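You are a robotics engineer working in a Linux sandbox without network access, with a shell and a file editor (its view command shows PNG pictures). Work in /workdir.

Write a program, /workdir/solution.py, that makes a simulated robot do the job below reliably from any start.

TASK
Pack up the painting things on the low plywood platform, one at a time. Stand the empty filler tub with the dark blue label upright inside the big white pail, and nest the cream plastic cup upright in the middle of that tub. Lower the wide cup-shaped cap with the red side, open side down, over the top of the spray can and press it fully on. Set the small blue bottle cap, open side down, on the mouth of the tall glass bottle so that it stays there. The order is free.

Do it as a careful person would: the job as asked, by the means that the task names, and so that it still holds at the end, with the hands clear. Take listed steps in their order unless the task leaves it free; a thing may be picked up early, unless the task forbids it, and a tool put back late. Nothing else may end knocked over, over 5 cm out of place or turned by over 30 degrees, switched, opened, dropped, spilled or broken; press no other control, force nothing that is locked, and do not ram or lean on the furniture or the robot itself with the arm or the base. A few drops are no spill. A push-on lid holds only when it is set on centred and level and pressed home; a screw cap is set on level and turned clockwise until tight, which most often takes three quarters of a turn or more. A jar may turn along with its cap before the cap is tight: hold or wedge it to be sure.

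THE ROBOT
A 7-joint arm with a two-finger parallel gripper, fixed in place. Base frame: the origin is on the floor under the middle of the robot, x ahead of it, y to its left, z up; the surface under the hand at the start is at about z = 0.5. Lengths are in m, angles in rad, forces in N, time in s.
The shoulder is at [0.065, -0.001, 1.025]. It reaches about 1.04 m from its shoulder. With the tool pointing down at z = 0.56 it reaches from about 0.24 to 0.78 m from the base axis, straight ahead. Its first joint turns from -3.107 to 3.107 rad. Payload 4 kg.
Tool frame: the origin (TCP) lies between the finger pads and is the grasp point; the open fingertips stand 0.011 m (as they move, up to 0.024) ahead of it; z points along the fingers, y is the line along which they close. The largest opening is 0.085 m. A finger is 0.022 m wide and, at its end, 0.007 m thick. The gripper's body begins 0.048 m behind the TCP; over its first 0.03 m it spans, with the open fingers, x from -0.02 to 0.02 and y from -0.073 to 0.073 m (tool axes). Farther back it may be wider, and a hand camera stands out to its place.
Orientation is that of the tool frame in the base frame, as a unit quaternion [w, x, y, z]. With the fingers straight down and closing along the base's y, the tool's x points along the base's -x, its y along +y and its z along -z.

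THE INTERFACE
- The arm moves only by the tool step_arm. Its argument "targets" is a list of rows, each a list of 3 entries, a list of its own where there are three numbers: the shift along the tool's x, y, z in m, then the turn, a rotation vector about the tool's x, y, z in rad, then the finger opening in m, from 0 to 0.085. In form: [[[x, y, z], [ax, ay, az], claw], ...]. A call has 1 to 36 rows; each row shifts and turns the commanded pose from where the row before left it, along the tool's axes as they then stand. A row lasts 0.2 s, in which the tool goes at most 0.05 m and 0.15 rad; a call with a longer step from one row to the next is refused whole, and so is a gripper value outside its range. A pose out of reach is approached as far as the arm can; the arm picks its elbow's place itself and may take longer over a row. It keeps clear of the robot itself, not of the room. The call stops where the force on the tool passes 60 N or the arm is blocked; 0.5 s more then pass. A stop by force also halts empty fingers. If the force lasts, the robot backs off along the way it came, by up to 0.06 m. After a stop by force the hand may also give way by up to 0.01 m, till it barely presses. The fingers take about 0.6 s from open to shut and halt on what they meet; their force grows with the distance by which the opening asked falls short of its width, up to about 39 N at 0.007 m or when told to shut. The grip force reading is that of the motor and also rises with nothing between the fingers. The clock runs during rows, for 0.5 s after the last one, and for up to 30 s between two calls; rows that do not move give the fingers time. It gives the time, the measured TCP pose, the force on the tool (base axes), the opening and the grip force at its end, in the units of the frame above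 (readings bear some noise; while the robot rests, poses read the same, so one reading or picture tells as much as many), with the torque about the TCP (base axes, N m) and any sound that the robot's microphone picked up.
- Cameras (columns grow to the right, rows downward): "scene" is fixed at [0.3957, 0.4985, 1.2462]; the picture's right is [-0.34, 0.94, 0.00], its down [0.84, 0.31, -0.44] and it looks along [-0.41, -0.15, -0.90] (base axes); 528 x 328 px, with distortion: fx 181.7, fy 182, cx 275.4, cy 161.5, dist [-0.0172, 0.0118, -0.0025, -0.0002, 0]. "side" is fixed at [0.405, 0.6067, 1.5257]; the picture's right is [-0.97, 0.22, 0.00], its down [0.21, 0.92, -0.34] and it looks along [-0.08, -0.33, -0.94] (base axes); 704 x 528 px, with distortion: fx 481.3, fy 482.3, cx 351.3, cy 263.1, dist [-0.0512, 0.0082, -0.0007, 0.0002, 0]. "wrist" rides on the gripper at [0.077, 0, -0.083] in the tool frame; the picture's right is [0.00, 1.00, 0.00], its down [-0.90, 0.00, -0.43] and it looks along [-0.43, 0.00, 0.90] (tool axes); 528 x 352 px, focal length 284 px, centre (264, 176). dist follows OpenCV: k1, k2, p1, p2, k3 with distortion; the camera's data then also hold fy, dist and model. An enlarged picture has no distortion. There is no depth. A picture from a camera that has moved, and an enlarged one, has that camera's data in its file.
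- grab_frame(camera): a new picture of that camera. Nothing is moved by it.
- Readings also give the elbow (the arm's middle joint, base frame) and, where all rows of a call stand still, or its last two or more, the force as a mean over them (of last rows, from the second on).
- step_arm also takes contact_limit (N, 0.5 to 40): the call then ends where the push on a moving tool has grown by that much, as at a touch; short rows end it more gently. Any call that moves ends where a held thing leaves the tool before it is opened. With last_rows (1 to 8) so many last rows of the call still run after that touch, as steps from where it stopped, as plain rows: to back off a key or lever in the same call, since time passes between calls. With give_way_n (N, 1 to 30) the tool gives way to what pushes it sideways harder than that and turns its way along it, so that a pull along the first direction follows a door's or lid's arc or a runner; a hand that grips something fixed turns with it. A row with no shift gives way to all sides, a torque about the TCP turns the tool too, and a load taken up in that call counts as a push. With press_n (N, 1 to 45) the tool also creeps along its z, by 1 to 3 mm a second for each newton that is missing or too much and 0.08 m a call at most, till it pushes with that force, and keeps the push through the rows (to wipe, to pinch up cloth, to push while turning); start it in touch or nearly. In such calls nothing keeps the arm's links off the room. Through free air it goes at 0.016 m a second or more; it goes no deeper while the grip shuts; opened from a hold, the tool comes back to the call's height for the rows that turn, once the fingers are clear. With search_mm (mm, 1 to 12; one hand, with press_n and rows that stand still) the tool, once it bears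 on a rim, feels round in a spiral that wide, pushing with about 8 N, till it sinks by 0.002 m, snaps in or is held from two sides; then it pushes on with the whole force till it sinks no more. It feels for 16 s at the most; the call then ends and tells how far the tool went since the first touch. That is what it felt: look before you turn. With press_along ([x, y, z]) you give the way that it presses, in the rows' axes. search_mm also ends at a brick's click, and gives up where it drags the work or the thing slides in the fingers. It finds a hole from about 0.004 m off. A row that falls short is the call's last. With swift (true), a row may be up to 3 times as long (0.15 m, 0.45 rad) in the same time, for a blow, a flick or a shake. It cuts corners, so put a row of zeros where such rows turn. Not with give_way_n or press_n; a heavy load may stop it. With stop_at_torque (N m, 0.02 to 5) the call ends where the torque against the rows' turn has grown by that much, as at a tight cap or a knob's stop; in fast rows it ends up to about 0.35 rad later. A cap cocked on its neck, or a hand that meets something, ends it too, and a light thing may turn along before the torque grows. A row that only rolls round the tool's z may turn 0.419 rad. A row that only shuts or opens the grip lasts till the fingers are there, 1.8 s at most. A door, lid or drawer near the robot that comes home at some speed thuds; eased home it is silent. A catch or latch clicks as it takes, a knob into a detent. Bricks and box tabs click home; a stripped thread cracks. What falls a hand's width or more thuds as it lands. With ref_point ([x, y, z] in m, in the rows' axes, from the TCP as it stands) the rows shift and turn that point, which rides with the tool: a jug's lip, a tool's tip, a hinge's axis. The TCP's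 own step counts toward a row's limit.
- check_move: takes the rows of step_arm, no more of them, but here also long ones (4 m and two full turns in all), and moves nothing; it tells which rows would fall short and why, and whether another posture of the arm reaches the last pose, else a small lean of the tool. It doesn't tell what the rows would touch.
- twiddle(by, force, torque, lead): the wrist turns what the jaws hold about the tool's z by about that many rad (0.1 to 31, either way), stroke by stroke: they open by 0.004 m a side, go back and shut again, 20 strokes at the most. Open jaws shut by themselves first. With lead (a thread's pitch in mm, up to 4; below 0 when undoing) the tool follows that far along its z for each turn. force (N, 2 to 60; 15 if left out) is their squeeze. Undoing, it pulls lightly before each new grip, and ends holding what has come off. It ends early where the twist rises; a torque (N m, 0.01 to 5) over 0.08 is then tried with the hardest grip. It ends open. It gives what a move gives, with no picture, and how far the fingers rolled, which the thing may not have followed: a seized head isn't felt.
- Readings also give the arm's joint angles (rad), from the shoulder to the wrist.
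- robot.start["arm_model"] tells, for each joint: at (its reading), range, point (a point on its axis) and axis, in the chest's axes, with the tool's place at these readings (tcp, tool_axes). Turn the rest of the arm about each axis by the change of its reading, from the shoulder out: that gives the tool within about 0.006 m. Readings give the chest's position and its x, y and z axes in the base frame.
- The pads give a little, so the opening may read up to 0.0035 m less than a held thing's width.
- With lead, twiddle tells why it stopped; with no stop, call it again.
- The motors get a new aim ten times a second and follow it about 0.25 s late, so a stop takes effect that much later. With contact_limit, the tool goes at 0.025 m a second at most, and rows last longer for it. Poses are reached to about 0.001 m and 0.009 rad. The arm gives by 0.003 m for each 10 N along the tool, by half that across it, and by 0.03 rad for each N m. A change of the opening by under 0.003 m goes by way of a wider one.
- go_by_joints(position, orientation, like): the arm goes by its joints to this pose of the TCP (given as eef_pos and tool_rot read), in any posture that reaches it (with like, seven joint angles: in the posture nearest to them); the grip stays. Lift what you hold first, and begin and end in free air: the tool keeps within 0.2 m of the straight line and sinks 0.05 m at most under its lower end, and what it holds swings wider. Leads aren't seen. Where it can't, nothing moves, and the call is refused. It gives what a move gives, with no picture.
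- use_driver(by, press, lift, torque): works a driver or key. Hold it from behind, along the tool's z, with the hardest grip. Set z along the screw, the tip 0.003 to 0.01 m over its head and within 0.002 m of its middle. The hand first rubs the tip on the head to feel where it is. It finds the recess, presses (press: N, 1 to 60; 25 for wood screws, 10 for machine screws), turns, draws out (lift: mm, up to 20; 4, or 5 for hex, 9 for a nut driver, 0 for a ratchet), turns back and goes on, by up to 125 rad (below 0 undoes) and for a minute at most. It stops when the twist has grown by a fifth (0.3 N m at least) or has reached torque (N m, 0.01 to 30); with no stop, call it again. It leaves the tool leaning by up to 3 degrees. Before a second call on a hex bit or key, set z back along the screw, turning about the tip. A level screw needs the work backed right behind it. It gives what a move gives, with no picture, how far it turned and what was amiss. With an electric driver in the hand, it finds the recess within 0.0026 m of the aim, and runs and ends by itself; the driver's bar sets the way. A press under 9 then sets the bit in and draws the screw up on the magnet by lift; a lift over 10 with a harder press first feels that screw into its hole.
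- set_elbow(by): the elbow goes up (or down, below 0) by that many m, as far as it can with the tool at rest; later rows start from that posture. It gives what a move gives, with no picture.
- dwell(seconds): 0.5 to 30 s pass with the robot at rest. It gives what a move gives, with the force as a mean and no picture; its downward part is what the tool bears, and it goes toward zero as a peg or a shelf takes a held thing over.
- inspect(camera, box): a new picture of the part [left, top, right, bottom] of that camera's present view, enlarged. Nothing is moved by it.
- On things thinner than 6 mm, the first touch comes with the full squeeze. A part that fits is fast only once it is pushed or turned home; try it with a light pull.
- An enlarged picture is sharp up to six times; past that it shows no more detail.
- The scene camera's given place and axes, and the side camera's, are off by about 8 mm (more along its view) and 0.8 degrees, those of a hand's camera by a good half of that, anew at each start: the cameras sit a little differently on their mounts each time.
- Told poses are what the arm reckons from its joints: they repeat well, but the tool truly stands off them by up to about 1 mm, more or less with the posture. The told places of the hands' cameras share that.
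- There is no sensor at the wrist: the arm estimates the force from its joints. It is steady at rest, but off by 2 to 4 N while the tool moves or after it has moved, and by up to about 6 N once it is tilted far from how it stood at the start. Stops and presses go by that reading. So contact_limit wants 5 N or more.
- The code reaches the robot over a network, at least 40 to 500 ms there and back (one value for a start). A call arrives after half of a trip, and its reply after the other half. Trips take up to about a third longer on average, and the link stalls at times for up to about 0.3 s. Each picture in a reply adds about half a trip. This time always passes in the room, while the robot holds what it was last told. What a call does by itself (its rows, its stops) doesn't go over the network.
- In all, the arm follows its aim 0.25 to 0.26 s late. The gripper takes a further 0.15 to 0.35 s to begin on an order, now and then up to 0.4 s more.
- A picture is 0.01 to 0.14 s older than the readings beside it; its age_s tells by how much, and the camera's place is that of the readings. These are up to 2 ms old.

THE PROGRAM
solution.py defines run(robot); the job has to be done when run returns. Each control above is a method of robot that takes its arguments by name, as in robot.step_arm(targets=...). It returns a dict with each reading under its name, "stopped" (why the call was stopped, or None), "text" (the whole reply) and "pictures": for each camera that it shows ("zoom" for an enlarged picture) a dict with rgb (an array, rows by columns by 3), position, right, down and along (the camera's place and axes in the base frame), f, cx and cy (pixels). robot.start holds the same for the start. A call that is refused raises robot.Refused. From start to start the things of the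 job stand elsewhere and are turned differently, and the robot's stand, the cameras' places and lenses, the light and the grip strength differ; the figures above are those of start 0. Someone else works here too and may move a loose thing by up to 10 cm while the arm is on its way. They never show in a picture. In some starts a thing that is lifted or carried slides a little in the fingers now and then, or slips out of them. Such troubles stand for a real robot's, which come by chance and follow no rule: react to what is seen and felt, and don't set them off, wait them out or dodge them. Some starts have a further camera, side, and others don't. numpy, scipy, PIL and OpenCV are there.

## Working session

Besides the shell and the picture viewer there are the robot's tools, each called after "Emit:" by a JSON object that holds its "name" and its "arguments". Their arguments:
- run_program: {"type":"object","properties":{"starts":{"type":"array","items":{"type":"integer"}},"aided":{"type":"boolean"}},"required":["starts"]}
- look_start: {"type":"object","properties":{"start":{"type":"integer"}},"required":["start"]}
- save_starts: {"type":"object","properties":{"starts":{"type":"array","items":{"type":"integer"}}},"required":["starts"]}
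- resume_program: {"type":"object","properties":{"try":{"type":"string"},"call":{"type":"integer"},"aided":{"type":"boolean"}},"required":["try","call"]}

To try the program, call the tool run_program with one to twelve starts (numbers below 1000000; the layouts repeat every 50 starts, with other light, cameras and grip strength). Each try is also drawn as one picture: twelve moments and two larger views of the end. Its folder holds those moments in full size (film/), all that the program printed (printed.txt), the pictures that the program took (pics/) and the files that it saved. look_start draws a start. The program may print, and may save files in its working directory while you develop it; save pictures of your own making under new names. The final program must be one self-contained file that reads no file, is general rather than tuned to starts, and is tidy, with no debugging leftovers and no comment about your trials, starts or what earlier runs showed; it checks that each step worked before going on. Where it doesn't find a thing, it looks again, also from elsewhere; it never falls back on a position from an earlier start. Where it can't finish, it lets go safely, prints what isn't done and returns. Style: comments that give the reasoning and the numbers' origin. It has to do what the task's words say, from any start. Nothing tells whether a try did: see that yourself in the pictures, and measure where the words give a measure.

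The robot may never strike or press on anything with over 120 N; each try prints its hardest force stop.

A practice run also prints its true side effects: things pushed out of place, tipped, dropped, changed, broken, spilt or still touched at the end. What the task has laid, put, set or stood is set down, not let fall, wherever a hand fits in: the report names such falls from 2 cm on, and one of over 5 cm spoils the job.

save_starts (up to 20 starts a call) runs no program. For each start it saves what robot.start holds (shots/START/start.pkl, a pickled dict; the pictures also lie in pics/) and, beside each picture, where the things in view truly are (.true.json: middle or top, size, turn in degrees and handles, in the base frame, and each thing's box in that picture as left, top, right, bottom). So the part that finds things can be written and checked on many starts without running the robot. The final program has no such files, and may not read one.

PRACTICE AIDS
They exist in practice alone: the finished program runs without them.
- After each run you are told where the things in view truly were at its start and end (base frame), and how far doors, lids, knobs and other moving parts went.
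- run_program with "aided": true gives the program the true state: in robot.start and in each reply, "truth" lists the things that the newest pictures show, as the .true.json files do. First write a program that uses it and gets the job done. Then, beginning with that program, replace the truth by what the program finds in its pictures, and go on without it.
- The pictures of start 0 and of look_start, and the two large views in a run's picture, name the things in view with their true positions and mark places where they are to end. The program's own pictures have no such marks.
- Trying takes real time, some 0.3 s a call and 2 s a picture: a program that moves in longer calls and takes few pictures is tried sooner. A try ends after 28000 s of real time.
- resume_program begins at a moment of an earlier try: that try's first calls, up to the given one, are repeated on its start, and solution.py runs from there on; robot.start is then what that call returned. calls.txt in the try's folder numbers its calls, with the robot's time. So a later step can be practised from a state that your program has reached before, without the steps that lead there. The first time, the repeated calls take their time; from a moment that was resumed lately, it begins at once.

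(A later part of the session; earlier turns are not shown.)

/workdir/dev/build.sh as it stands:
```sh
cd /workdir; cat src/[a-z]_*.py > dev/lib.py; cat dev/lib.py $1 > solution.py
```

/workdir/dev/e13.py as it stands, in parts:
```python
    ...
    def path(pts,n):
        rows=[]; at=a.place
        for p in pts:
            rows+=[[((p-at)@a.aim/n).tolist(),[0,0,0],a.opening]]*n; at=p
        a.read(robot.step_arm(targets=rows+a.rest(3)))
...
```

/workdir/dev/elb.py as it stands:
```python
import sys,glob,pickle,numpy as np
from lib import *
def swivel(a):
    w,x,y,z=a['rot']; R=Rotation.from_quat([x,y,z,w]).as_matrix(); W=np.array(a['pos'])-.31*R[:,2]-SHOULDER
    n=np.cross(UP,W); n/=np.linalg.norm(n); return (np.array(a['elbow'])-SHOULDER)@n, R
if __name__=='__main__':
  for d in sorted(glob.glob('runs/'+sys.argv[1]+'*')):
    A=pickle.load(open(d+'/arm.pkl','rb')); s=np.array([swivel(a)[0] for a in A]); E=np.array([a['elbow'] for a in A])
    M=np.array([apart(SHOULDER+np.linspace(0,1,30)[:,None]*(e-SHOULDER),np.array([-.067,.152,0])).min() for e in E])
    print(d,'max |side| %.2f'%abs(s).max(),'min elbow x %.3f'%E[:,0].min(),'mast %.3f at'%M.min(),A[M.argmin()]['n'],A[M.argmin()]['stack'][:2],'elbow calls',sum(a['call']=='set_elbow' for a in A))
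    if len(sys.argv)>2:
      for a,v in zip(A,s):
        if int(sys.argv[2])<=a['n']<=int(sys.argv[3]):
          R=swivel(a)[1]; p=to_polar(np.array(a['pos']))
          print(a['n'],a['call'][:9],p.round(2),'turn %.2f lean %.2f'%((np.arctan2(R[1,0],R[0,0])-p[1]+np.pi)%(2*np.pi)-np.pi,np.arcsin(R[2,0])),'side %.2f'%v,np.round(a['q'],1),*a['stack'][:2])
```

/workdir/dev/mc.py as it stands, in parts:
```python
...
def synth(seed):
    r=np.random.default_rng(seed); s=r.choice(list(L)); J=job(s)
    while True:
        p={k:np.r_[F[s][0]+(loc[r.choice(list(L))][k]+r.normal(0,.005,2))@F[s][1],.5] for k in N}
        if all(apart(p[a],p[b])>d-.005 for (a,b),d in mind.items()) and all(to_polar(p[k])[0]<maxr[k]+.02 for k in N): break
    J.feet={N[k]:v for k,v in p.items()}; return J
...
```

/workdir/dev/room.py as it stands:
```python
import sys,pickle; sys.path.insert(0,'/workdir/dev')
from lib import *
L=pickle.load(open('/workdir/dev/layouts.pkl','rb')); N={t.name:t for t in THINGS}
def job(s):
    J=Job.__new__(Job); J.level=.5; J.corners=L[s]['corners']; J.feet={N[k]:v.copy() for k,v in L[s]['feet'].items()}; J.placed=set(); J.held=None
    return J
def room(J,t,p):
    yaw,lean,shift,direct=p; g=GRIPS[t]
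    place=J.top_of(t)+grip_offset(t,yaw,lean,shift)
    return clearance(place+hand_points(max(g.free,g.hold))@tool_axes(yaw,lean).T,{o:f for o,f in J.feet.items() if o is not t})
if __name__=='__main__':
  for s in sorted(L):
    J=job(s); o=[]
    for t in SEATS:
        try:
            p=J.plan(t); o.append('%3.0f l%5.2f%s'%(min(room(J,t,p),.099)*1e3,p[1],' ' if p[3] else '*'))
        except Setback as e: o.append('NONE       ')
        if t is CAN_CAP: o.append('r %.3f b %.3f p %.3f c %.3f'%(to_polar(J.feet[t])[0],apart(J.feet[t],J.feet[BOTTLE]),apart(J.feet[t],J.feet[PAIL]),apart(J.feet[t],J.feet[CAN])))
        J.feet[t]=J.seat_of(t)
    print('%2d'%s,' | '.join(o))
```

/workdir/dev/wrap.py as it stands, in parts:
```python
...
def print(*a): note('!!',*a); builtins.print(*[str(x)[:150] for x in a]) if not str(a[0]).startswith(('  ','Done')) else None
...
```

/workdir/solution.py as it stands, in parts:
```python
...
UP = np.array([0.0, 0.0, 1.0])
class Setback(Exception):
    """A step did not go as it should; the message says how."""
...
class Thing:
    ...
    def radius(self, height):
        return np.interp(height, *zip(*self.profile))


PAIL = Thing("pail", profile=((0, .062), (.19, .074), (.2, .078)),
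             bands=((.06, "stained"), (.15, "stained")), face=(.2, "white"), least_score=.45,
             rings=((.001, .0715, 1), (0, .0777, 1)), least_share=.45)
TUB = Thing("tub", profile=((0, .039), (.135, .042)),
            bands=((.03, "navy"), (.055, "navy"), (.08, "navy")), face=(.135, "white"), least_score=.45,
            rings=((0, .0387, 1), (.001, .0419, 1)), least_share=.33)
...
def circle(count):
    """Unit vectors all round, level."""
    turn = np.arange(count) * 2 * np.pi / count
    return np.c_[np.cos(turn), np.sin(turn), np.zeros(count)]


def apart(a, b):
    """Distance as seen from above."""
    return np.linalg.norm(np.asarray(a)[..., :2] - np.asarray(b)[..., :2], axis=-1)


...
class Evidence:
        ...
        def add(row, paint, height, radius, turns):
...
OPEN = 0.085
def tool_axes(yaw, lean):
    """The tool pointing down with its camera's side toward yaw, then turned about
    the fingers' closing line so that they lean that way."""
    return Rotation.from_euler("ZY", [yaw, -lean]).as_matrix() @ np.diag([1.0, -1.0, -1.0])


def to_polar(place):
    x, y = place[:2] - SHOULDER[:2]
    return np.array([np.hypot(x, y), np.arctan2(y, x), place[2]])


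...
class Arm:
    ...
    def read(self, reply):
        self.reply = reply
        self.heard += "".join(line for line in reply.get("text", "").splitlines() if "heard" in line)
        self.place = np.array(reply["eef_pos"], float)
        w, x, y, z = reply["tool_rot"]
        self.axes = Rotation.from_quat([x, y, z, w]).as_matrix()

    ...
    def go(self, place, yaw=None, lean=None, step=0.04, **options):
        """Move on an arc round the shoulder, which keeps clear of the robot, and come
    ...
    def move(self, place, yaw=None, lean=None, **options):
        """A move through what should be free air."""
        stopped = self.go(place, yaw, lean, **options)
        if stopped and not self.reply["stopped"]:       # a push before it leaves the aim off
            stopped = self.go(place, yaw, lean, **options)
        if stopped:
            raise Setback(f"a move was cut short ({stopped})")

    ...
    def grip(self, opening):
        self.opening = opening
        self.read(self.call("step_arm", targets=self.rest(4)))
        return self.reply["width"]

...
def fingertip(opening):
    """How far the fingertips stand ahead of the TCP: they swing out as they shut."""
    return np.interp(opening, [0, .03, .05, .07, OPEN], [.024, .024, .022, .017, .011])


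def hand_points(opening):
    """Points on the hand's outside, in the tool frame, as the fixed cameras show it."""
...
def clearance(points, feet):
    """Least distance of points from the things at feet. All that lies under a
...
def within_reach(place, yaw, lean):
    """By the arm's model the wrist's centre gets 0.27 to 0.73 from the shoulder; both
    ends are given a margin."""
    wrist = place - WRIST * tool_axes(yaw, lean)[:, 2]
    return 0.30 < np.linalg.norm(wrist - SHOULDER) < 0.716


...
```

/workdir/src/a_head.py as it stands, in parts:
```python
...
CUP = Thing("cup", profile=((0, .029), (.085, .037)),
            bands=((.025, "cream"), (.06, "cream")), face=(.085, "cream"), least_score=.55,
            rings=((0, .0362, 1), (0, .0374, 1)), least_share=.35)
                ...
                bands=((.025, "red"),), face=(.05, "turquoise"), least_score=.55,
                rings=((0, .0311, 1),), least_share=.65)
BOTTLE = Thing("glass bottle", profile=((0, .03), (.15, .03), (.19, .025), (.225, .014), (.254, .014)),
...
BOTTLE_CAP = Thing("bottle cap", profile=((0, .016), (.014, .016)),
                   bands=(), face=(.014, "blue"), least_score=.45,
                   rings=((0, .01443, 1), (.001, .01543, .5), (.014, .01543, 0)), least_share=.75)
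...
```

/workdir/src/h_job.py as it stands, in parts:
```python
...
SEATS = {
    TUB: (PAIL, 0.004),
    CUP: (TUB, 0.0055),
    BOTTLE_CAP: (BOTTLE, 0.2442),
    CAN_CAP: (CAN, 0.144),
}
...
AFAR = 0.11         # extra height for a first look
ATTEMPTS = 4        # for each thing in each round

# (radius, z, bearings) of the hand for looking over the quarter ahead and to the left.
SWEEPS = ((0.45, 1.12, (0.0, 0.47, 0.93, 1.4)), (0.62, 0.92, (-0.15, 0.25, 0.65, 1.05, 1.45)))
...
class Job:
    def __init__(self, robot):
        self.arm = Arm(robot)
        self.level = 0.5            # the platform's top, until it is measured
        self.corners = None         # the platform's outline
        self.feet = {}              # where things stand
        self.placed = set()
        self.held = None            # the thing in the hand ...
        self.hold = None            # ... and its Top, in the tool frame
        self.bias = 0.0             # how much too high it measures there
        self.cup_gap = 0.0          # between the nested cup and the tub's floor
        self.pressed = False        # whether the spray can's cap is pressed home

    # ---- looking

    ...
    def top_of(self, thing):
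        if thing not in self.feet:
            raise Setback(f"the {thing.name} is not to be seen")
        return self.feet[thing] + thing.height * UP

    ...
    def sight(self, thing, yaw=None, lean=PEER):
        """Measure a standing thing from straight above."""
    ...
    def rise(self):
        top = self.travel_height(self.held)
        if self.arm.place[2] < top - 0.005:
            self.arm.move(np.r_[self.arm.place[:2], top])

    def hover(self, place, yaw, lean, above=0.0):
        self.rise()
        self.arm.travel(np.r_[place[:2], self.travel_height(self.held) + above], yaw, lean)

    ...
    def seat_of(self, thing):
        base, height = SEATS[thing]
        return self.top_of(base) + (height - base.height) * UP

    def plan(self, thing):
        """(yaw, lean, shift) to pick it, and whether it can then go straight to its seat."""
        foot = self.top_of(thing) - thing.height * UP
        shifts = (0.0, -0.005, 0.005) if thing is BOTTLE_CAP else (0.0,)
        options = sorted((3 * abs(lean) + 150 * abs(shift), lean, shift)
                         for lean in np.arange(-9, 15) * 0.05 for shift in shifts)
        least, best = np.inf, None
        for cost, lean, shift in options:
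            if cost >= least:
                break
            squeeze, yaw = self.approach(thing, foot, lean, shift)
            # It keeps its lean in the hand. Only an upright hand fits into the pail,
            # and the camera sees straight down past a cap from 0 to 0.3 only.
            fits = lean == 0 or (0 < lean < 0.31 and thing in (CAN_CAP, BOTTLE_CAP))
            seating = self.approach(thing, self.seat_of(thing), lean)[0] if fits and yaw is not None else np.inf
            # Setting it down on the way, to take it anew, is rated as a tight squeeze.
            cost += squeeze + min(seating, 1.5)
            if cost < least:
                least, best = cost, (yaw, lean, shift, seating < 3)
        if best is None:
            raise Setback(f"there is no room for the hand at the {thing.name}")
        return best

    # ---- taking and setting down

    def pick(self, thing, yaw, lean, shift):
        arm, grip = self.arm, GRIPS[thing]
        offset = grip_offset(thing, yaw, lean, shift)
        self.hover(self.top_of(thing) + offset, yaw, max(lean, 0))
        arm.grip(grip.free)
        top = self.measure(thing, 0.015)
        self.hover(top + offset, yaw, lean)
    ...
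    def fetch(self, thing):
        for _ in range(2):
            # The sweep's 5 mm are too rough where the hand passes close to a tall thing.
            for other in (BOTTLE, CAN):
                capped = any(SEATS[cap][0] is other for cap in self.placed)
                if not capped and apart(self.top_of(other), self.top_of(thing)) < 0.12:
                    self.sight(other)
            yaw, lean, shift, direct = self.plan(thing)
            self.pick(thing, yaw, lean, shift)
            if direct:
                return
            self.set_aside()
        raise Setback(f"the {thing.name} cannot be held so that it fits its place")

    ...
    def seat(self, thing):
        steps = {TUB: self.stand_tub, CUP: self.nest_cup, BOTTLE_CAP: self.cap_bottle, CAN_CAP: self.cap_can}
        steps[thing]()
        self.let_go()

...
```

View /workdir/v/a.png

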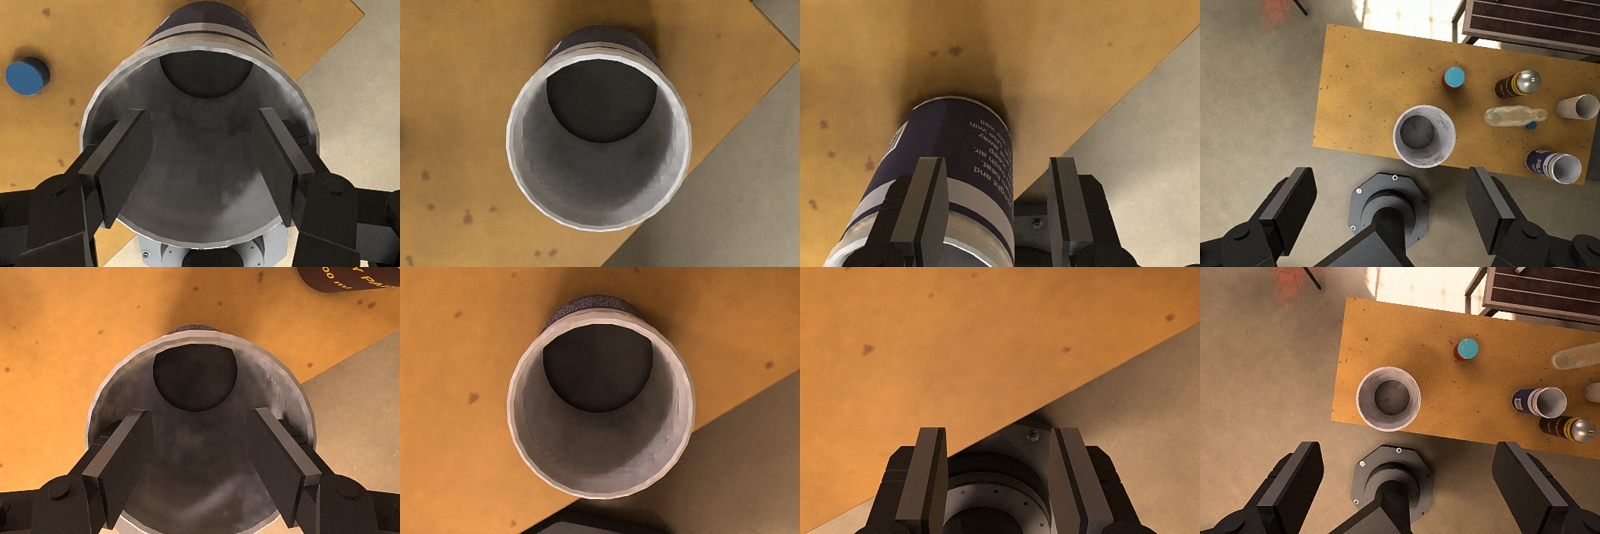

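```bash
cd /workdir && cp -r src dev/src_060 && cp solution.py dev/solution_060.py && python - <<'E'
p='src/h_job.py'; s=open(p).read()
def rep(a,b):
    global s
    assert s.count(a)==1,a
    s=s.replace(a,b)
rep('''ATTEMPTS = 4        # for each thing in each round
''','''ATTEMPTS = 4        # for each thing in each round
SLIDE = 0.04        # for a pail that is in the way; a thing may end 5 cm out of place
''')
rep('''        self.pressed = False        # whether the spray can's cap is pressed home
''','''        self.pressed = False        # whether the spray can's cap is pressed home
        self.slid = False           # whether the pail has been slid aside
''')
rep('''        """(yaw, lean, shift) to pick it, and whether it can then go straight to its seat."""
''','''        """The cost of picking it, and how: (yaw, lean, shift, whether it can then go
        straight to its seat), or None if there is no room."""
''')
rep('''        if best is None:
            raise Setback(f"there is no room for the hand at the {thing.name}")
        return best

''','''        return least, best

    # ---- making room

    def pinch_point(self, way):
        """The TCP for sliding the pail that way: with the fingertips 0.02 down either side
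        of its wall, on the side that trails, where they keep it from tipping."""
        return self.top_of(PAIL) - PAIL.radius(0.19) * way + (fingertip(0) - 0.02) * UP

    def slides(self):
        """Each (yaw, way, feet afterwards) for sliding the pail clear of all else."""
        moving = {PAIL} | {TUB} & self.placed
        others = {other: at for other, at in self.feet.items() if other not in moving}
        for turn, side in itertools.product(np.linspace(-1.5, 1.5, 7), (1, -1)):
            yaw = to_polar(self.feet[PAIL])[1] + turn
            way, hand = side * tool_axes(yaw, 0)[:, 1], hand_points(0.04) @ tool_axes(yaw, 0).T
            goal, ends = self.feet[PAIL] + SLIDE * way, self.pinch_point(way) + [0 * way, SLIDE * way]
            swept = np.concatenate([ends[0] + hand, ends[1] + hand, goal + PAIL.width * circle(24)])
            if (cv2.pointPolygonTest(self.corners, goal[:2].tolist(), True) > PAIL.radius(0)
                    and clearance(swept, others) > 0.01 and all(within_reach(end, yaw, 0) for end in ends)):
                yield yaw, way, others | {other: self.feet[other] + SLIDE * way for other in moving}

    def make_room(self, thing):
        """Slide the pail aside, once at most, if it cramps the hand at the thing."""
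        if self.slid or apart(self.top_of(PAIL), self.top_of(thing)) > 0.25:
            return
        # The detour is rated like a squeeze with 7 mm of room.
        least, best, feet = self.plan(thing)[0] - 2, None, self.feet
        for slide in list(self.slides()) if least > 0 else ():
            self.feet = slide[2]
            cost, self.feet = self.plan(thing)[0], feet
            if cost < least:
                least, best = cost, slide
        if best:
            self.slide_pail(*best[:2])

    def slide_pail(self, yaw, way):
        arm = self.arm
        self.sight(PAIL)
        self.hover(self.pinch_point(way), yaw, 0)
        arm.grip(0.04)
        arm.move(self.pinch_point(way), contact_limit=10)
        arm.grip(0)
        self.slid, start = True, arm.place
        arm.go(start + SLIDE * way, contact_limit=15)
        arm.grip(0.04)
        for thing in {PAIL} | {TUB} & self.placed:
            self.feet[thing] = self.feet[thing] + (arm.place - start) * [1, 1, 0]
        self.rise()
        arm.grip(OPEN)
        self.sight(PAIL)

''')
rep('''            yaw, lean, shift, direct = self.plan(thing)
            self.pick(thing, yaw, lean, shift)
''','''            self.make_room(thing)
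            how = self.plan(thing)[1]
            if how is None:
                raise Setback(f"there is no room for the hand at the {thing.name}")
            yaw, lean, shift, direct = how
            self.pick(thing, yaw, lean, shift)
''')
open(p,'w').write(s)
E
sh dev/build.sh dev/wrap.py && cat > dev/t35.py <<'E'
from mc import *
import time
def one(seed):
    J=synth(seed) if seed>=0 else job(-seed-1); o=[]; J.slid=False
    for t in SEATS:
        def sp(yaw,way):
            J.slid=True
            for th in {PAIL}|{TUB}&J.placed: J.feet[th]=J.feet[th]+SLIDE*way
            o.append(('slide',t.name,round(yaw,2),way.round(2)))
        J.slide_pail=sp; t0=time.time(); J.make_room(t); dt=time.time()-t0
        p=J.plan(t)[1]; rm=room(J,t,p) if p else 0
        if rm<.005 or o and o[-1][1]==t.name: o.append((seed,t.name,round(float(rm)*1e3,1),p and np.round(p,2),round(dt,1)))
        J.feet[t]=J.seat_of(t); J.placed.add(t)
    return o
if __name__=='__main__':
    with Pool(2) as P:
        for o in P.imap(one,list(range(-40,600))):
            if o: print(o,flush=True)
E
cd dev && OMP_NUM_THREADS=1 timeout 570 python t35.py
```

```text
[(-39, "spray can's cap", 0.0, None, 0.2)]
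[(93, "spray can's cap", 0.0, None, 0.3)]
[(101, "spray can's cap", 4.5, array([1.32, 0.15, 0.  , 1.  ]), 0.4)]
[(120, "spray can's cap", 3.3, array([1.3 , 0.15, 0.  , 1.  ]), 0.3)]
[(171, 'bottle cap', 3.8, array([2.38, 0.  , 0.  , 1.  ]), 0.0)]
[(234, "spray can's cap", 4.4, array([1.48, 0.15, 0.  , 1.  ]), 0.3)]
[(286, 'bottle cap', 4.4, array([2.51, 0.3 , 0.  , 1.  ]), 0.0), (286, "spray can's cap", 2.8, array([1.54, 0.2 , 0.  , 1.  ]), 0.3)]
[(300, "spray can's cap", 2.7, array([1.76, 0.2 , 0.  , 1.  ]), 0.3)]
[(302, "spray can's cap", 4.7, array([1.52, 0.15, 0.  , 1.  ]), 0.3)]
[(307, "spray can's cap", 0.0, None, 0.4)]
[(444, "spray can's cap", 2.1, array([0.37, 0.05, 0.  , 1.  ]), 0.5)]
[(578, 'bottle cap', 0.0, None, 1.9)]
[(579, "spray can's cap", 2.6, array([1.55, 0.2 , 0.  , 1.  ]), 0.3)]
```

```bash
cd /workdir/dev && cat > /tmp/q.py <<'E'
import sys; sys.path.insert(0,'/workdir/dev')
from mc import *
J=job(38); J.slid=False
for t in (TUB,CUP,BOTTLE_CAP): J.feet[t]=J.seat_of(t); J.placed.add(t)
print(J.corners,J.corners.dtype)
moving={PAIL,TUB}; others={o:a for o,a in J.feet.items() if o not in moving}
print([o.name for o in others])
E
python /tmp/q.py
```

```text
[[ 0.06776455  0.56493026]
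 [ 0.74110305 -0.11371024]
 [ 1.0410151   0.1838587 ]
 [ 0.36767662  0.8624992 ]] float32
["spray can's cap", 'bottle cap', 'glass bottle', 'cup', 'spray can']
```

```bash
cd /workdir && python - <<'E'
p='src/h_job.py'; s=open(p).read()
a=s.index("    def slides(self):"); b=s.index("    # ---- taking and setting down")
s=s[:a]+'''    def slid_by(self, shift):
        """Where things stand once the pail, with what is in it, is shifted."""
        return {thing: at + shift * (apart(at, self.feet[PAIL]) < PAIL.radius(0))
                for thing, at in self.feet.items()}

    def slides(self):
        """Each (yaw, way) for sliding the pail on the platform, clear of all else."""
        pail = self.feet[PAIL]
        others = {thing: at for thing, at in self.feet.items() if apart(at, pail) > PAIL.radius(0)}
        for turn, side in itertools.product(np.linspace(-1.5, 1.5, 7), (1, -1)):
            yaw = to_polar(pail)[1] + turn
            way, hand = side * tool_axes(yaw, 0)[:, 1], hand_points(0.04) @ tool_axes(yaw, 0).T
            goal, ends = pail + SLIDE * way, self.pinch_point(way) + [0 * way, SLIDE * way]
            swept = np.concatenate([ends[0] + hand, ends[1] + hand, goal + PAIL.width * circle(24)])
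            if (cv2.pointPolygonTest(self.corners, goal[:2].tolist(), True) > PAIL.radius(0)
                    and clearance(swept, others) > 0.01 and all(within_reach(end, yaw, 0) for end in ends)):
                yield yaw, way

    def make_room(self, thing):
        """Slide the pail aside, once at most, if it cramps the hand at the thing."""
        if self.slid or apart(self.top_of(PAIL), self.top_of(thing)) > 0.25:
            return
        # The detour is rated like a squeeze with 7 mm of room.
        least, best, feet = self.plan(thing)[0] - 2, None, self.feet
        for yaw, way in list(self.slides()) if least > 0 else ():
            self.feet = self.slid_by(SLIDE * way)
            cost, self.feet = self.plan(thing)[0], feet
            if cost < least:
                least, best = cost, (yaw, way)
        if best:
            self.slide_pail(*best)

    def slide_pail(self, yaw, way):
        arm = self.arm
        self.sight(PAIL)
        self.hover(self.pinch_point(way), yaw, 0)
        arm.grip(0.04)
        arm.move(self.pinch_point(way), contact_limit=10)
        arm.grip(0)
        self.slid, start = True, arm.place
        arm.go(start + SLIDE * way, contact_limit=15)
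        self.feet = self.slid_by((arm.place - start) * [1, 1, 0])
        arm.grip(0.04)
        self.rise()
        arm.grip(OPEN)
        self.sight(PAIL)

'''+s[b:]
open(p,'w').write(s)
p='dev/t35.py'; s=open(p).read()
s=s.replace("            for th in {PAIL}|{TUB}&J.placed: J.feet[th]=J.feet[th]+SLIDE*way\n","            J.feet=J.slid_by(SLIDE*way)\n")
open(p,'w').write(s)
E
sh dev/build.sh dev/wrap.py; cd dev && OMP_NUM_THREADS=1 timeout 570 python t35.py
```

```text
[('slide', "spray can's cap", np.float64(1.27), array([-0.96,  0.3 , -0.  ])), (-39, "spray can's cap", 10.5, array([0.34, 0.3 , 0.  , 1.  ]), 3.8)]
[('slide', "spray can's cap", np.float64(1.76), array([-0.98, -0.19, -0.  ])), (93, "spray can's cap", 26.8, array([1.17, 0.2 , 0.  , 1.  ]), 1.8)]
[('slide', "spray can's cap", np.float64(-0.26), array([-0.26, -0.97,  0.  ])), (101, "spray can's cap", 26.0, array([1.12, 0.15, 0.  , 1.  ]), 1.3)]
[('slide', "spray can's cap", np.float64(-0.28), array([-0.27, -0.96,  0.  ])), (120, "spray can's cap", 26.2, array([1.1 , 0.15, 0.  , 1.  ]), 1.3)]
[(171, 'bottle cap', 3.8, array([2.38, 0.  , 0.  , 1.  ]), 0.0)]
[('slide', "spray can's cap", np.float64(-0.37), array([-0.36, -0.93,  0.  ])), (234, "spray can's cap", 33.5, array([1.08, 0.15, 0.  , 1.  ]), 1.8)]
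[(286, 'bottle cap', 4.4, array([2.51, 0.3 , 0.  , 1.  ]), 0.0), ('slide', "spray can's cap", np.float64(-0.28), array([-0.28, -0.96,  0.  ])), (286, "spray can's cap", 29.1, array([1.14, 0.2 , 0.  , 1.  ]), 1.6)]
[('slide', "spray can's cap", np.float64(-0.33), array([-0.33, -0.95,  0.  ])), (300, "spray can's cap", 35.2, array([1.16, 0.15, 0.  , 1.  ]), 1.7)]
[('slide', "spray can's cap", np.float64(-0.3), array([-0.3 , -0.96,  0.  ])), (302, "spray can's cap", 30.5, array([1.12, 0.15, 0.  , 1.  ]), 1.3)]
[('slide', "spray can's cap", np.float64(2.18), array([-0.82, -0.57, -0.  ])), (307, "spray can's cap", 26.8, array([1.16, 0.15, 0.  , 1.  ]), 1.7)]
[('slide', "spray can's cap", np.float64(2.3), array([-0.74, -0.67, -0.  ])), (444, "spray can's cap", 16.8, array([3.37, 0.  , 0.  , 1.  ]), 4.1)]
[(578, 'bottle cap', 0.0, None, 11.1)]
[('slide', "spray can's cap", np.float64(-0.32), array([-0.31, -0.95,  0.  ])), (579, "spray can's cap", 36.0, array([1.15, 0.2 , 0.  , 1.  ]), 2.2)]
```

Emit:
{"name": "run_program", "arguments": {"starts": [38,88,138], "aided": true}}

```text
start 38: the program ran to its end; ended at 463 s after 239 calls; force stops 0; side effects: none; picture: runs/062_start38/film.png
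truly, at the start (base frame, m): screw cap middle [0.496, 0.395, 0.507], turned -45.0 degrees; glass bottle middle [0.447, 0.627, 0.627], turned -14.0 degrees; spray paint can middle [0.305, 0.419, 0.586], turned 120.0 degrees; empty filler tub middle [0.606, 0.482, 0.567], turned 72.0 degrees; white pot top [0.244, 0.581, 0.504], turned 155.0 degrees; plastic cup middle [0.65, 0.169, 0.542], turned 9.0 degrees; white pail middle [0.244, 0.581, 0.6], turned 155.0 degrees
truly, at the end (base frame, m): screw cap middle [0.447, 0.627, 0.751], turned -16.0 degrees; glass bottle middle [0.447, 0.627, 0.627], turned -14.0 degrees; spray paint can middle [0.305, 0.42, 0.586], turned 120.0 degrees; empty filler tub middle [0.217, 0.593, 0.571], turned 90.0 degrees; white pot top [0.216, 0.596, 0.504], turned 149.0 degrees; plastic cup middle [0.217, 0.593, 0.552], turned 65.0 degrees; spray can cap middle [0.305, 0.42, 0.669], turned -4.0 degrees; white pail middle [0.216, 0.596, 0.6], turned 149.0 degrees

start 88: the program ran to its end; ended at 453 s after 243 calls; force stops 0; side effects: none; picture: runs/062_start88/film.png
truly, at the start (base frame, m): screw cap middle [0.496, 0.395, 0.507], turned -45.0 degrees; glass bottle middle [0.447, 0.627, 0.627], turned -14.0 degrees; spray paint can middle [0.305, 0.419, 0.586], turned 120.0 degrees; empty filler tub middle [0.606, 0.482, 0.567], turned 72.0 degrees; white pot top [0.244, 0.581, 0.504], turned 155.0 degrees; plastic cup middle [0.65, 0.169, 0.542], turned 9.0 degrees
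truly, at the end (base frame, m): screw cap middle [0.447, 0.627, 0.751], turned -28.0 degrees; glass bottle middle [0.447, 0.627, 0.627], turned -14.0 degrees; spray paint can middle [0.305, 0.42, 0.586], turned 119.0 degrees; empty filler tub middle [0.215, 0.596, 0.571], turned 89.0 degrees; white pot top [0.213, 0.597, 0.504], turned 150.0 degrees; plastic cup middle [0.216, 0.598, 0.552], turned 63.0 degrees; spray can cap middle [0.305, 0.42, 0.669], turned -5.0 degrees; white pail middle [0.213, 0.597, 0.6], turned 150.0 degrees

start 138: the program ran to its end; ended at 535 s after 239 calls; force stops 0; side effects: none; picture: runs/062_start138/film.png
truly, at the start (base frame, m): screw cap middle [0.496, 0.395, 0.507], turned -45.0 degrees; glass bottle middle [0.447, 0.627, 0.627], turned -14.0 degrees; spray paint can middle [0.305, 0.419, 0.586], turned 120.0 degrees; empty filler tub middle [0.606, 0.482, 0.567], turned 72.0 degrees; white pot top [0.244, 0.581, 0.504], turned 155.0 degrees; plastic cup middle [0.65, 0.169, 0.542], turned 9.0 degrees
truly, at the end (base frame, m): screw cap middle [0.447, 0.627, 0.751], turned -28.0 degrees; glass bottle middle [0.447, 0.627, 0.627], turned -14.0 degrees; spray paint can middle [0.305, 0.42, 0.586], turned 120.0 degrees; empty filler tub middle [0.211, 0.577, 0.571], turned 92.0 degrees; white pot top [0.212, 0.576, 0.504], turned 153.0 degrees; plastic cup middle [0.21, 0.578, 0.551], turned 66.0 degrees; spray can cap middle [0.305, 0.42, 0.669], turned -4.0 degrees; white pail middle [0.212, 0.576, 0.6], turned 153.0 degrees
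```

```bash
cd /workdir && for s in 38 88 138; do echo == $s; awk '/> confirm bottle cap/{f=1} f' runs/062_start$s/trace.txt | sed -n 1,26p | cut -c1-190; done; python dev/elb.py 062
```

```text
== 38
> confirm bottle cap call 162 t 322.0
  #30 bottle cap* d[-0.3  0.2 -0.2] tilt 0.7 sh 1.00 true err [ 1.5 -0.1 -0.1] tilt 1 w 0.0462 0.0
> survey call 164 t 323.8
  survey 3 []
  #31 pail d[0.1 1.2 0. ] tilt 0.0 sh 0.69 true err [ 0.7 -1.3 -0.1] tilt 0 w 0.0851 0.0
  MOVED empty filler tub [0.251, 0.581, 0.571] [0.216, 0.594, 0.572] 1 call 179
  MOVED plastic cup [0.251, 0.581, 0.552] [0.217, 0.594, 0.553] 1 call 179
  MOVED white pail [0.249, 0.584, 0.6] [0.214, 0.597, 0.601] 1 call 179
  #32 pail d[8.8 3.8 0. ] tilt 0.0 sh 0.66 true err [ 0.8 -0.7 -0.1] tilt 0 w 0.0851 0.1
> pick spray can's cap 0.345 0.25 0.0 call 184 t 369.3
  #33 spray can's cap d[-2.9  0.4  0. ] tilt 0.0 sh 1.00 true err [ 1.4 -0.6 -0.1] tilt 0 w 0.0851 0.0
  #34 spray can's cap d[-0.5  0.3  0. ] tilt 0.0 sh 0.94 true err [ 0.9 -0.3 -0.1] tilt 0 w 0.0851 0.0
  #35 spray can's cap* d[ 0.5 -0.7  0.4] tilt 0.8 sh 0.94 true err [ 1.  -0.5  0.4] tilt 0 w 0.0659 40.3
  #36 spray can's cap* d[-0.   0.2  0. ] tilt 0.6 sh 0.97 true err [ 0.5 -0.5  1. ] tilt 0 w 0.0659 40.8
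> seat spray can's cap call 196 t 394.7
  #37 spray can d[ 1.5 -0.4  0. ] tilt 0.0 sh 0.88 true err [ 0.7 -0.2 -0.1] tilt 0 w 0.0659 41.0
  #38 spray can d[0.1 0.3 0. ] tilt 0.0 sh 0.91 true err [ 0.8  0.1 -0.1] tilt 0 w 0.0659 40.2
  #39 spray can's cap* d[-0.4  0.1  0.3] tilt 0.5 sh 0.94 true err [1.  0.2 0.6] tilt 1 w 0.0659 40.5
  #40 spray can's cap* d[-0.1 -0.2  0.4] tilt 0.5 sh 0.97 true err [ 1.2 -0.   1. ] tilt 1 w 0.0659 40.2
  #41 spray can's cap* d[ 0.1 -0.2  0.2] tilt 0.4 sh 0.96 true err [ 1.  -0.7  0.9] tilt 1 w 0.0659 40.7
  #42 spray can's cap* d[-0.2  0.2  0.5] tilt 0.5 sh 0.97 true err [ 1.4 -0.9  0.3] tilt 1 w 0.0659 40.3
> let_go call 209 t 416.4
  left spray can's cap ([0.304, 0.42, 0.67], 0)
> confirm spray can's cap call 212 t 422.6
  #43 spray can's cap* d[-0.3  0.1  2.1] tilt 0.1 sh 1.00 true err [ 1.5 -0.7  1.1] tilt 0 w 0.0851 0.1
> press_home call 215 t 426.2
== 88
> confirm bottle cap call 164 t 315.3
  #30 bottle cap* d[-0.2  0.4 -1.8] tilt 0.3 sh 1.00 true err [ 0.5  1.5 -0.2] tilt 0 w 0.0463 0.0
> survey call 166 t 317.1
  survey 3 []
  #31 pail d[-0.3  0.   0. ] tilt 0.0 sh 0.77 true err [-0.   0.7  1.4] tilt 0 w 0.0853 0.0
  MOVED empty filler tub [0.251, 0.584, 0.571] [0.215, 0.596, 0.572] 1 call 181
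  MOVED plastic cup [0.252, 0.586, 0.552] [0.217, 0.598, 0.553] 3 call 181
  MOVED white pail [0.248, 0.585, 0.6] [0.213, 0.597, 0.601] 1 call 181
  #32 pail d[7.  3.3 0. ] tilt 0.0 sh 0.74 true err [0.5 0.7 1.4] tilt 0 w 0.0848 0.0
> pick spray can's cap 0.348 0.3 0.0 call 186 t 361.2
  #33 spray can's cap d[-2.9 -1.3  0. ] tilt 0.0 sh 1.00 true err [0.6 1.3 1.4] tilt 0 w 0.0848 0.2
  #34 spray can's cap d[ 0.1 -0.1  0. ] tilt 0.0 sh 0.90 true err [0.7 1.3 1.4] tilt 0 w 0.0848 0.0
  #35 spray can's cap* d[-0.4  0.6 -1. ] tilt 1.2 sh 0.74 true err [0.  0.6 0.4] tilt 0 w 0.0659 25.6
  #36 spray can's cap* d[0.  0.1 0.2] tilt 1.3 sh 0.74 true err [0.2 0.8 0.7] tilt 0 w 0.0659 26.1
> seat spray can's cap call 198 t 386.0
  #37 spray can d[ 1.2 -2.2  0. ] tilt 0.0 sh 0.89 true err [0.6 1.3 1.4] tilt 0 w 0.0659 25.8
  #38 spray can d[-0.1  0.1  0. ] tilt 0.0 sh 0.91 true err [0.5 1.5 1.4] tilt 0 w 0.0659 26.1
  #39 spray can's cap* d[ 0.6  0.  -1.2] tilt 0.7 sh 0.74 true err [0.3 1.1 0.4] tilt 1 w 0.0659 26.1
  #40 spray can's cap* d[ 0.  -0.1 -0.8] tilt 0.6 sh 0.76 true err [0.1 0.8 0.5] tilt 1 w 0.0659 25.7
  #41 spray can's cap* d[-0.4  0.3 -0.9] tilt 0.6 sh 0.74 true err [-0.   1.   0.6] tilt 1 w 0.0659 25.9
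  #42 spray can's cap* d[-0.  -0.1 -1.1] tilt 0.6 sh 0.74 true err [-0.   1.   0.7] tilt 1 w 0.0659 26.4
  #43 spray can's cap* d[ 0.   0.2 -0.7] tilt 0.5 sh 0.74 true err [0.  1.1 1.2] tilt 1 w 0.0659 25.9
> let_go call 213 t 408.8
  left spray can's cap ([0.305, 0.42, 0.67], 0)
> confirm spray can's cap call 216 t 414.8
  #44 spray can's cap* d[-0.2  1.   0.4] tilt 0.2 sh 1.00 true err [0.4 1.5 0.8] tilt 0 w 0.0853 0.1
== 138
> confirm bottle cap call 163 t 372.5
  #30 bottle cap* d[-0.2 -0.3 -1.9] tilt 0.9 sh 1.00 true err [-0.3  1.  -0.7] tilt 1 w 0.046 0.0
> survey call 165 t 374.6
  survey 3 []
  #31 pail d[-1.2 -0.1  0. ] tilt 0.0 sh 0.79 true err [-1.   0.5  0.9] tilt 0 w 0.0852 0.1
  MOVED empty filler tub [0.246, 0.584, 0.572] [0.21, 0.577, 0.572] 1 call 180
  MOVED plastic cup [0.245, 0.585, 0.552] [0.209, 0.578, 0.552] 2 call 180
  MOVED white pail [0.246, 0.583, 0.6] [0.21, 0.576, 0.601] 1 call 180
  #32 pail d[5.2 2.6 0. ] tilt 0.0 sh 0.77 true err [-1.   0.9  0.9] tilt 0 w 0.0852 0.0
> pick spray can's cap 0.35 0.3 0.0 call 185 t 426.5
  #33 spray can's cap d[0.3 2.2 0. ] tilt 0.0 sh 1.00 true err [0.3 1.3 0.9] tilt 0 w 0.0852 0.1
  #34 spray can's cap d[-0.2  0.   0. ] tilt 0.0 sh 0.77 true err [0.2 1.3 0.9] tilt 0 w 0.0852 0.0
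  #35 spray can's cap* d[ 0.2  1.3 -1.2] tilt 0.9 sh 0.97 true err [ 0.1  0.6 -0.2] tilt 0 w 0.066 38.0
  #36 spray can's cap* d[-0.2 -0.1  0.1] tilt 0.8 sh 0.96 true err [-0.2  1.1  0.2] tilt 0 w 0.066 38.0
> seat spray can's cap call 197 t 455.3
  #37 spray can d[-0.3 -2.4  0. ] tilt 0.0 sh 0.91 true err [-0.9  1.2  0.9] tilt 0 w 0.066 37.9
  #38 spray can d[ 0.2 -0.1  0. ] tilt 0.0 sh 0.91 true err [-0.7  1.1  0.9] tilt 0 w 0.066 37.7
  #39 spray can's cap* d[ 0.5  0.1 -1.1] tilt 0.9 sh 1.00 true err [-0.4  0.1 -0.1] tilt 0 w 0.066 37.7
  #40 spray can's cap* d[-0.5  0.3 -1.3] tilt 1.0 sh 0.99 true err [-1.2  0.3  0.3] tilt 0 w 0.066 37.7
  call 207 step_arm stopped: stopped in row 3: the force on the tool changed by as much a [] [0.3042, 0.4178, 0.6919] [-1.6, 0.0, -0.6] 0.066 t 478.0
  #41 spray can's cap* d[ 0.   0.2 -1.3] tilt 0.9 sh 1.00 true err [-1.1  0.7  0.1] tilt 0 w 0.066 38.0
> let_go call 208 t 478.0
  left spray can's cap ([0.305, 0.419, 0.67], 0)
> confirm spray can's cap call 211 t 485.4
  #42 spray can's cap* d[-0.4 -0.1  0.2] tilt 0.3 sh 0.98 true err [-1.1  1.1  0.2] tilt 0 w 0.0852 0.1
> press_home call 214 t 489.5
runs/062_start138 max |side| 0.12 min elbow x 0.071 mast 0.162 at 186 ['travel', 'hover'] elbow calls 3
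runs/062_start38 max |side| 0.17 min elbow x 0.065 mast 0.151 at 183 ['travel', 'hover'] elbow calls 2
runs/062_start88 max |side| 0.13 min elbow x 0.066 mast 0.151 at 185 ['travel', 'hover'] elbow calls 4
```

View /workdir/runs/062_start88/film.png

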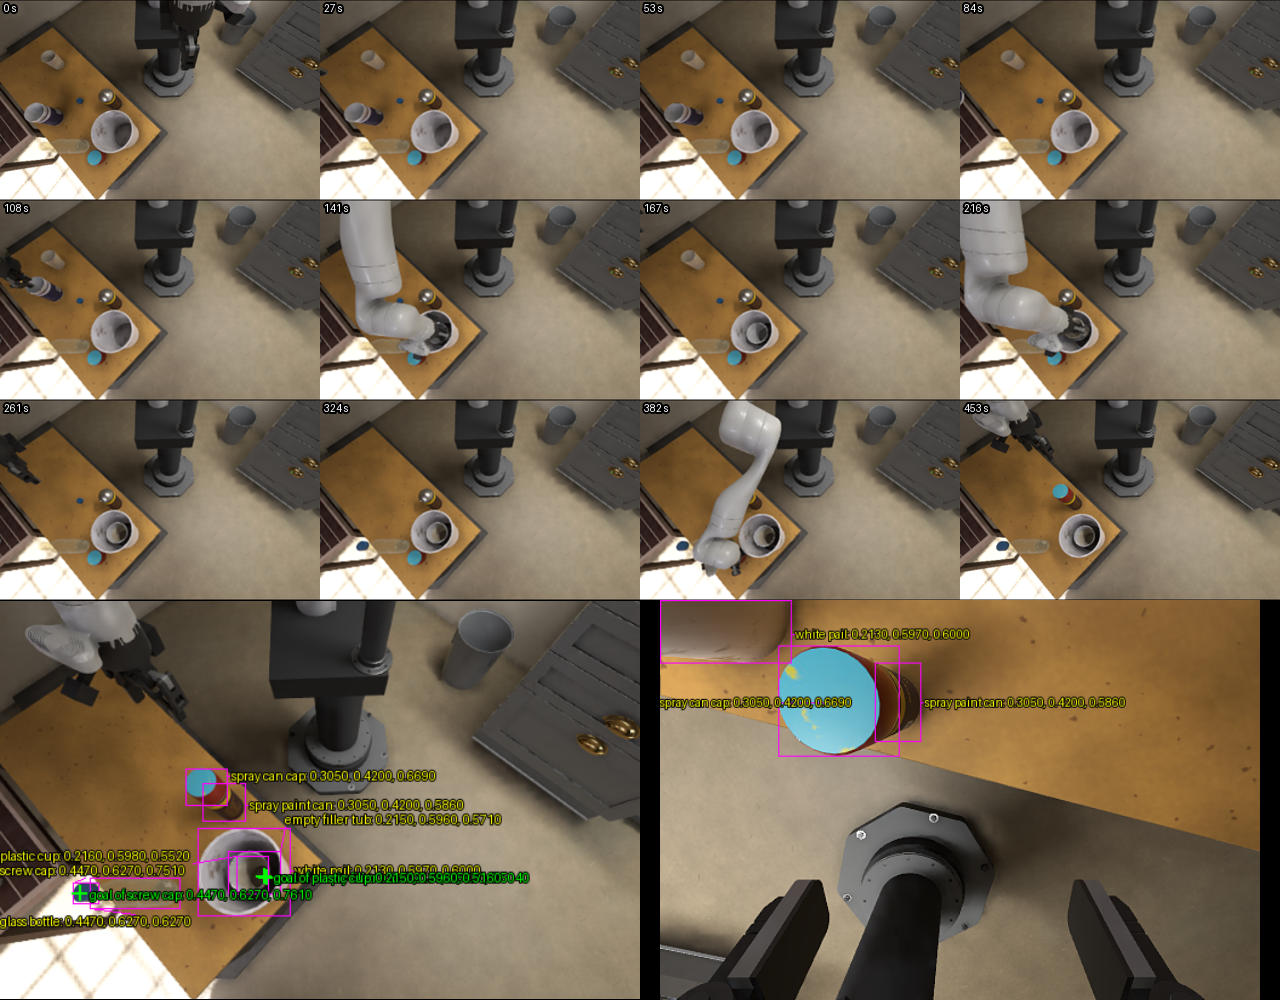

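```bash
cd /workdir && grep -h "spray can's cap" runs/04[1-9]*/trace.txt runs/0[56]*/trace.txt | grep " sh " | sed 's/.* sh \([0-9.]*\).*/\1/' | sort -n | uniq -c | head -20 | tr '\n' ';'; echo; grep "spray can's cap" runs/04[1-9]*/trace.txt runs/0[56]*/trace.txt | grep -E " sh 0\.[1-7]" | cut -c1-170 | head -30
```

```text
      5 0.00;      1 0.39;      1 0.40;      1 0.41;      1 0.48;      1 0.50;      1 0.51;      2 0.54;      1 0.56;      1 0.57;      1 0.59;      2 0.60;      1 0.62;      1 0.63;      1 0.67;      1 0.69;      1 0.73;      6 0.74;      1 0.76;      3 0.77;
runs/041_start21/trace.txt:  #38 spray can's cap d[-0.7 -1.1  0. ] tilt 0.0 sh 0.48 true err [-0.4  0.5 -0.1] tilt 0 w 0.0852 0.0
runs/041_start55/trace.txt:  #28 spray can's cap d[0.3 0.1 0. ] tilt 0.0 sh 0.54 true err [1.  1.6 1.8] tilt 0 w 0.0852 0.1
runs/041_start58/trace.txt:  #37 spray can's cap d[0.3 0.3 0. ] tilt 0.0 sh 0.59 true err [-0.   1.4  1.7] tilt 0 w 0.0851 0.0
runs/041_start74/trace.txt:  #34 spray can's cap d[ 0.3 -0.2  0. ] tilt 0.0 sh 0.57 true err [-0.8 -0.8 -4. ] tilt 0 w 0.0852 0.0
runs/041_start75/trace.txt:  #48 spray can's cap d[1.2 1.2 0. ] tilt 0.0 sh 0.50 true err [-0.5 -0.8  2.1] tilt 0 w 0.0853 0.1
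runs/044_start55/trace.txt:  #27 spray can's cap d[-0.3  0.3  0. ] tilt 0.0 sh 0.56 true err [0.4 2.  1.6] tilt 0 w 0.0852 0.1
runs/045_start51/trace.txt:  #32 spray can's cap d[ 0.3 -0.2  0. ] tilt 0.0 sh 0.62 true err [ 1.  -0.5 -0.4] tilt 0 w 0.0848 0.1
runs/045_start55/trace.txt:  #29 spray can's cap d[-0.3  0.7  0. ] tilt 0.0 sh 0.63 true err [0.2 2.  1.8] tilt 0 w 0.0848 0.0
runs/045_start56/trace.txt:  #37 spray can's cap d[ 0.1 -0.1  0. ] tilt 0.0 sh 0.69 true err [2.  1.2 0.1] tilt 0 w 0.0848 0.0
runs/045_start56/trace.txt:  #38 spray can's cap* d[0.  0.2 0.5] tilt 0.7 sh 0.77 true err [1.9 1.2 0.7] tilt 0 w 0.066 40.1
runs/045_start56/trace.txt:  #39 spray can's cap* d[-0.3  0.2 -0.4] tilt 0.7 sh 0.77 true err [1.7 1.  1.5] tilt 0 w 0.066 40.5
runs/045_start56/trace.txt:  #42 spray can's cap* d[-0.  -0.2 -0.4] tilt 1.0 sh 0.79 true err [ 1.5 -0.1  0.7] tilt 0 w 0.0655 38.3
runs/045_start56/trace.txt:  #43 spray can's cap* d[-0.2 -0.1  0.9] tilt 0.7 sh 0.79 true err [1.3 0.6 1. ] tilt 0 w 0.0655 38.5
runs/045_start56/trace.txt:  #44 spray can's cap* d[0.4 0.4 0.3] tilt 0.7 sh 0.79 true err [1.7 0.8 1. ] tilt 0 w 0.0655 38.5
runs/045_start75/trace.txt:  #29 spray can's cap d[0.9 0.4 0. ] tilt 0.0 sh 0.60 true err [-0.5 -1.1 -0.3] tilt 0 w 0.0853 0.1
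runs/045_start79/trace.txt:  #39 spray can's cap* d[-15.8   0.6   6.4] tilt 26.1 sh 0.40 true err [17.5 -4.7  9.4] tilt 0 w 0.0851 0.0
runs/054_start57/trace.txt:  #47 spray can's cap d[-0.4 -0.   0. ] tilt 0.0 sh 0.73 true err [-0.3  0.   0.7] tilt 0 w 0.0848 0.0
runs/059_start103/trace.txt:  #38 spray can's cap d[0.1 0.6 0. ] tilt 0.0 sh 0.67 true err [ 1.4  1.7 -0.3] tilt 0 w 0.0852 0.1
runs/059_start162/trace.txt:  #42 spray can's cap d[0.7 0.1 0. ] tilt 0.0 sh 0.60 true err [0.8 0.4 1.1] tilt 0 w 0.0852 0.0
runs/059_start162/trace.txt:  #47 spray can's cap* d[  5.7  -9.6 -23.5] tilt 9.6 sh 0.51 true err [  58.3 -328.6   92. ] tilt 0 w 0.0852 0.1
runs/059_start162/trace.txt:  #50 spray can's cap d[ 7.3 12.6  0. ] tilt 0.0 sh 0.39 true err [  68.5 -313.    91.7] tilt 0 w 0.0852 0.0
runs/059_start162/trace.txt:  #56 spray can's cap* d[  5.3  -9.5 -25. ] tilt 9.5 sh 0.54 true err [  57.5 -328.    90.5] tilt 0 w 0.0852 0.1
runs/059_start162/trace.txt:  #59 spray can's cap d[ 7.5 11.8  0. ] tilt 0.0 sh 0.41 true err [  68.3 -313.7   90.2] tilt 0 w 0.0852 0.0
runs/062_start138/trace.txt:  #34 spray can's cap d[-0.2  0.   0. ] tilt 0.0 sh 0.77 true err [0.2 1.3 0.9] tilt 0 w 0.0852 0.0
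runs/062_start88/trace.txt:  #35 spray can's cap* d[-0.4  0.6 -1. ] tilt 1.2 sh 0.74 true err [0.  0.6 0.4] tilt 0 w 0.0659 25.6
runs/062_start88/trace.txt:  #36 spray can's cap* d[0.  0.1 0.2] tilt 1.3 sh 0.74 true err [0.2 0.8 0.7] tilt 0 w 0.0659 26.1
runs/062_start88/trace.txt:  #39 spray can's cap* d[ 0.6  0.  -1.2] tilt 0.7 sh 0.74 true err [0.3 1.1 0.4] tilt 1 w 0.0659 26.1
runs/062_start88/trace.txt:  #40 spray can's cap* d[ 0.  -0.1 -0.8] tilt 0.6 sh 0.76 true err [0.1 0.8 0.5] tilt 1 w 0.0659 25.7
runs/062_start88/trace.txt:  #41 spray can's cap* d[-0.4  0.3 -0.9] tilt 0.6 sh 0.74 true err [-0.   1.   0.6] tilt 1 w 0.0659 25.9
runs/062_start88/trace.txt:  #42 spray can's cap* d[-0.  -0.1 -1.1] tilt 0.6 sh 0.74 true err [-0.   1.   0.7] tilt 1 w 0.0659 26.4
```

```bash
cd /workdir && sed -i 's/rings=((0, .0311, 1),), least_share=.65)/rings=((0, .0311, 1),), least_share=.62)/' src/a_head.py && sh dev/build.sh && python -c "
import ast;ast.parse(open('solution.py').read())" && wc -l solution.py && awk 'length>115' solution.py; grep -n -i -E "truth|open\(|pickle|debug|trial|start [0-9]" solution.py; sed -n '/---- making room/,/---- taking and setting/p' solution.py
```

```text
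1237 solution.py
    # ---- making room

    def pinch_point(self, way):
        """The TCP for sliding the pail that way: with the fingertips 0.02 down either side
        of its wall, on the side that trails, where they keep it from tipping."""
        return self.top_of(PAIL) - PAIL.radius(0.19) * way + (fingertip(0) - 0.02) * UP

    def slid_by(self, shift):
        """Where things stand once the pail, with what is in it, is shifted."""
        return {thing: at + shift * (apart(at, self.feet[PAIL]) < PAIL.radius(0))
                for thing, at in self.feet.items()}

    def slides(self):
        """Each (yaw, way) for sliding the pail on the platform, clear of all else."""
        pail = self.feet[PAIL]
        others = {thing: at for thing, at in self.feet.items() if apart(at, pail) > PAIL.radius(0)}
        for turn, side in itertools.product(np.linspace(-1.5, 1.5, 7), (1, -1)):
            yaw = to_polar(pail)[1] + turn
            way, hand = side * tool_axes(yaw, 0)[:, 1], hand_points(0.04) @ tool_axes(yaw, 0).T
            goal, ends = pail + SLIDE * way, self.pinch_point(way) + [0 * way, SLIDE * way]
            swept = np.concatenate([ends[0] + hand, ends[1] + hand, goal + PAIL.width * circle(24)])
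            if (cv2.pointPolygonTest(self.corners, goal[:2].tolist(), True) > PAIL.radius(0)
                    and clearance(swept, others) > 0.01 and all(within_reach(end, yaw, 0) for end in ends)):
                yield yaw, way

    def make_room(self, thing):
        """Slide the pail aside, once at most, if it cramps the hand at the thing."""
        if self.slid or apart(self.top_of(PAIL), self.top_of(thing)) > 0.25:
            return
        # The detour is rated like a squeeze with 7 mm of room.
        least, best, feet = self.plan(thing)[0] - 2, None, self.feet
        for yaw, way in list(self.slides()) if least > 0 else ():
            self.feet = self.slid_by(SLIDE * way)
            cost, self.feet = self.plan(thing)[0], feet
            if cost < least:
                least, best = cost, (yaw, way)
        if best:
            self.slide_pail(*best)

    def slide_pail(self, yaw, way):
        arm = self.arm
        self.sight(PAIL)
        self.hover(self.pinch_point(way), yaw, 0)
        arm.grip(0.04)
        arm.move(self.pinch_point(way), contact_limit=10)
        arm.grip(0)
        self.slid, start = True, arm.place
        arm.go(start + SLIDE * way, contact_limit=15)
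        self.feet = self.slid_by((arm.place - start) * [1, 1, 0])
        arm.grip(0.04)
        self.rise()
        arm.grip(OPEN)
        self.sight(PAIL)

    # ---- taking and setting down
```

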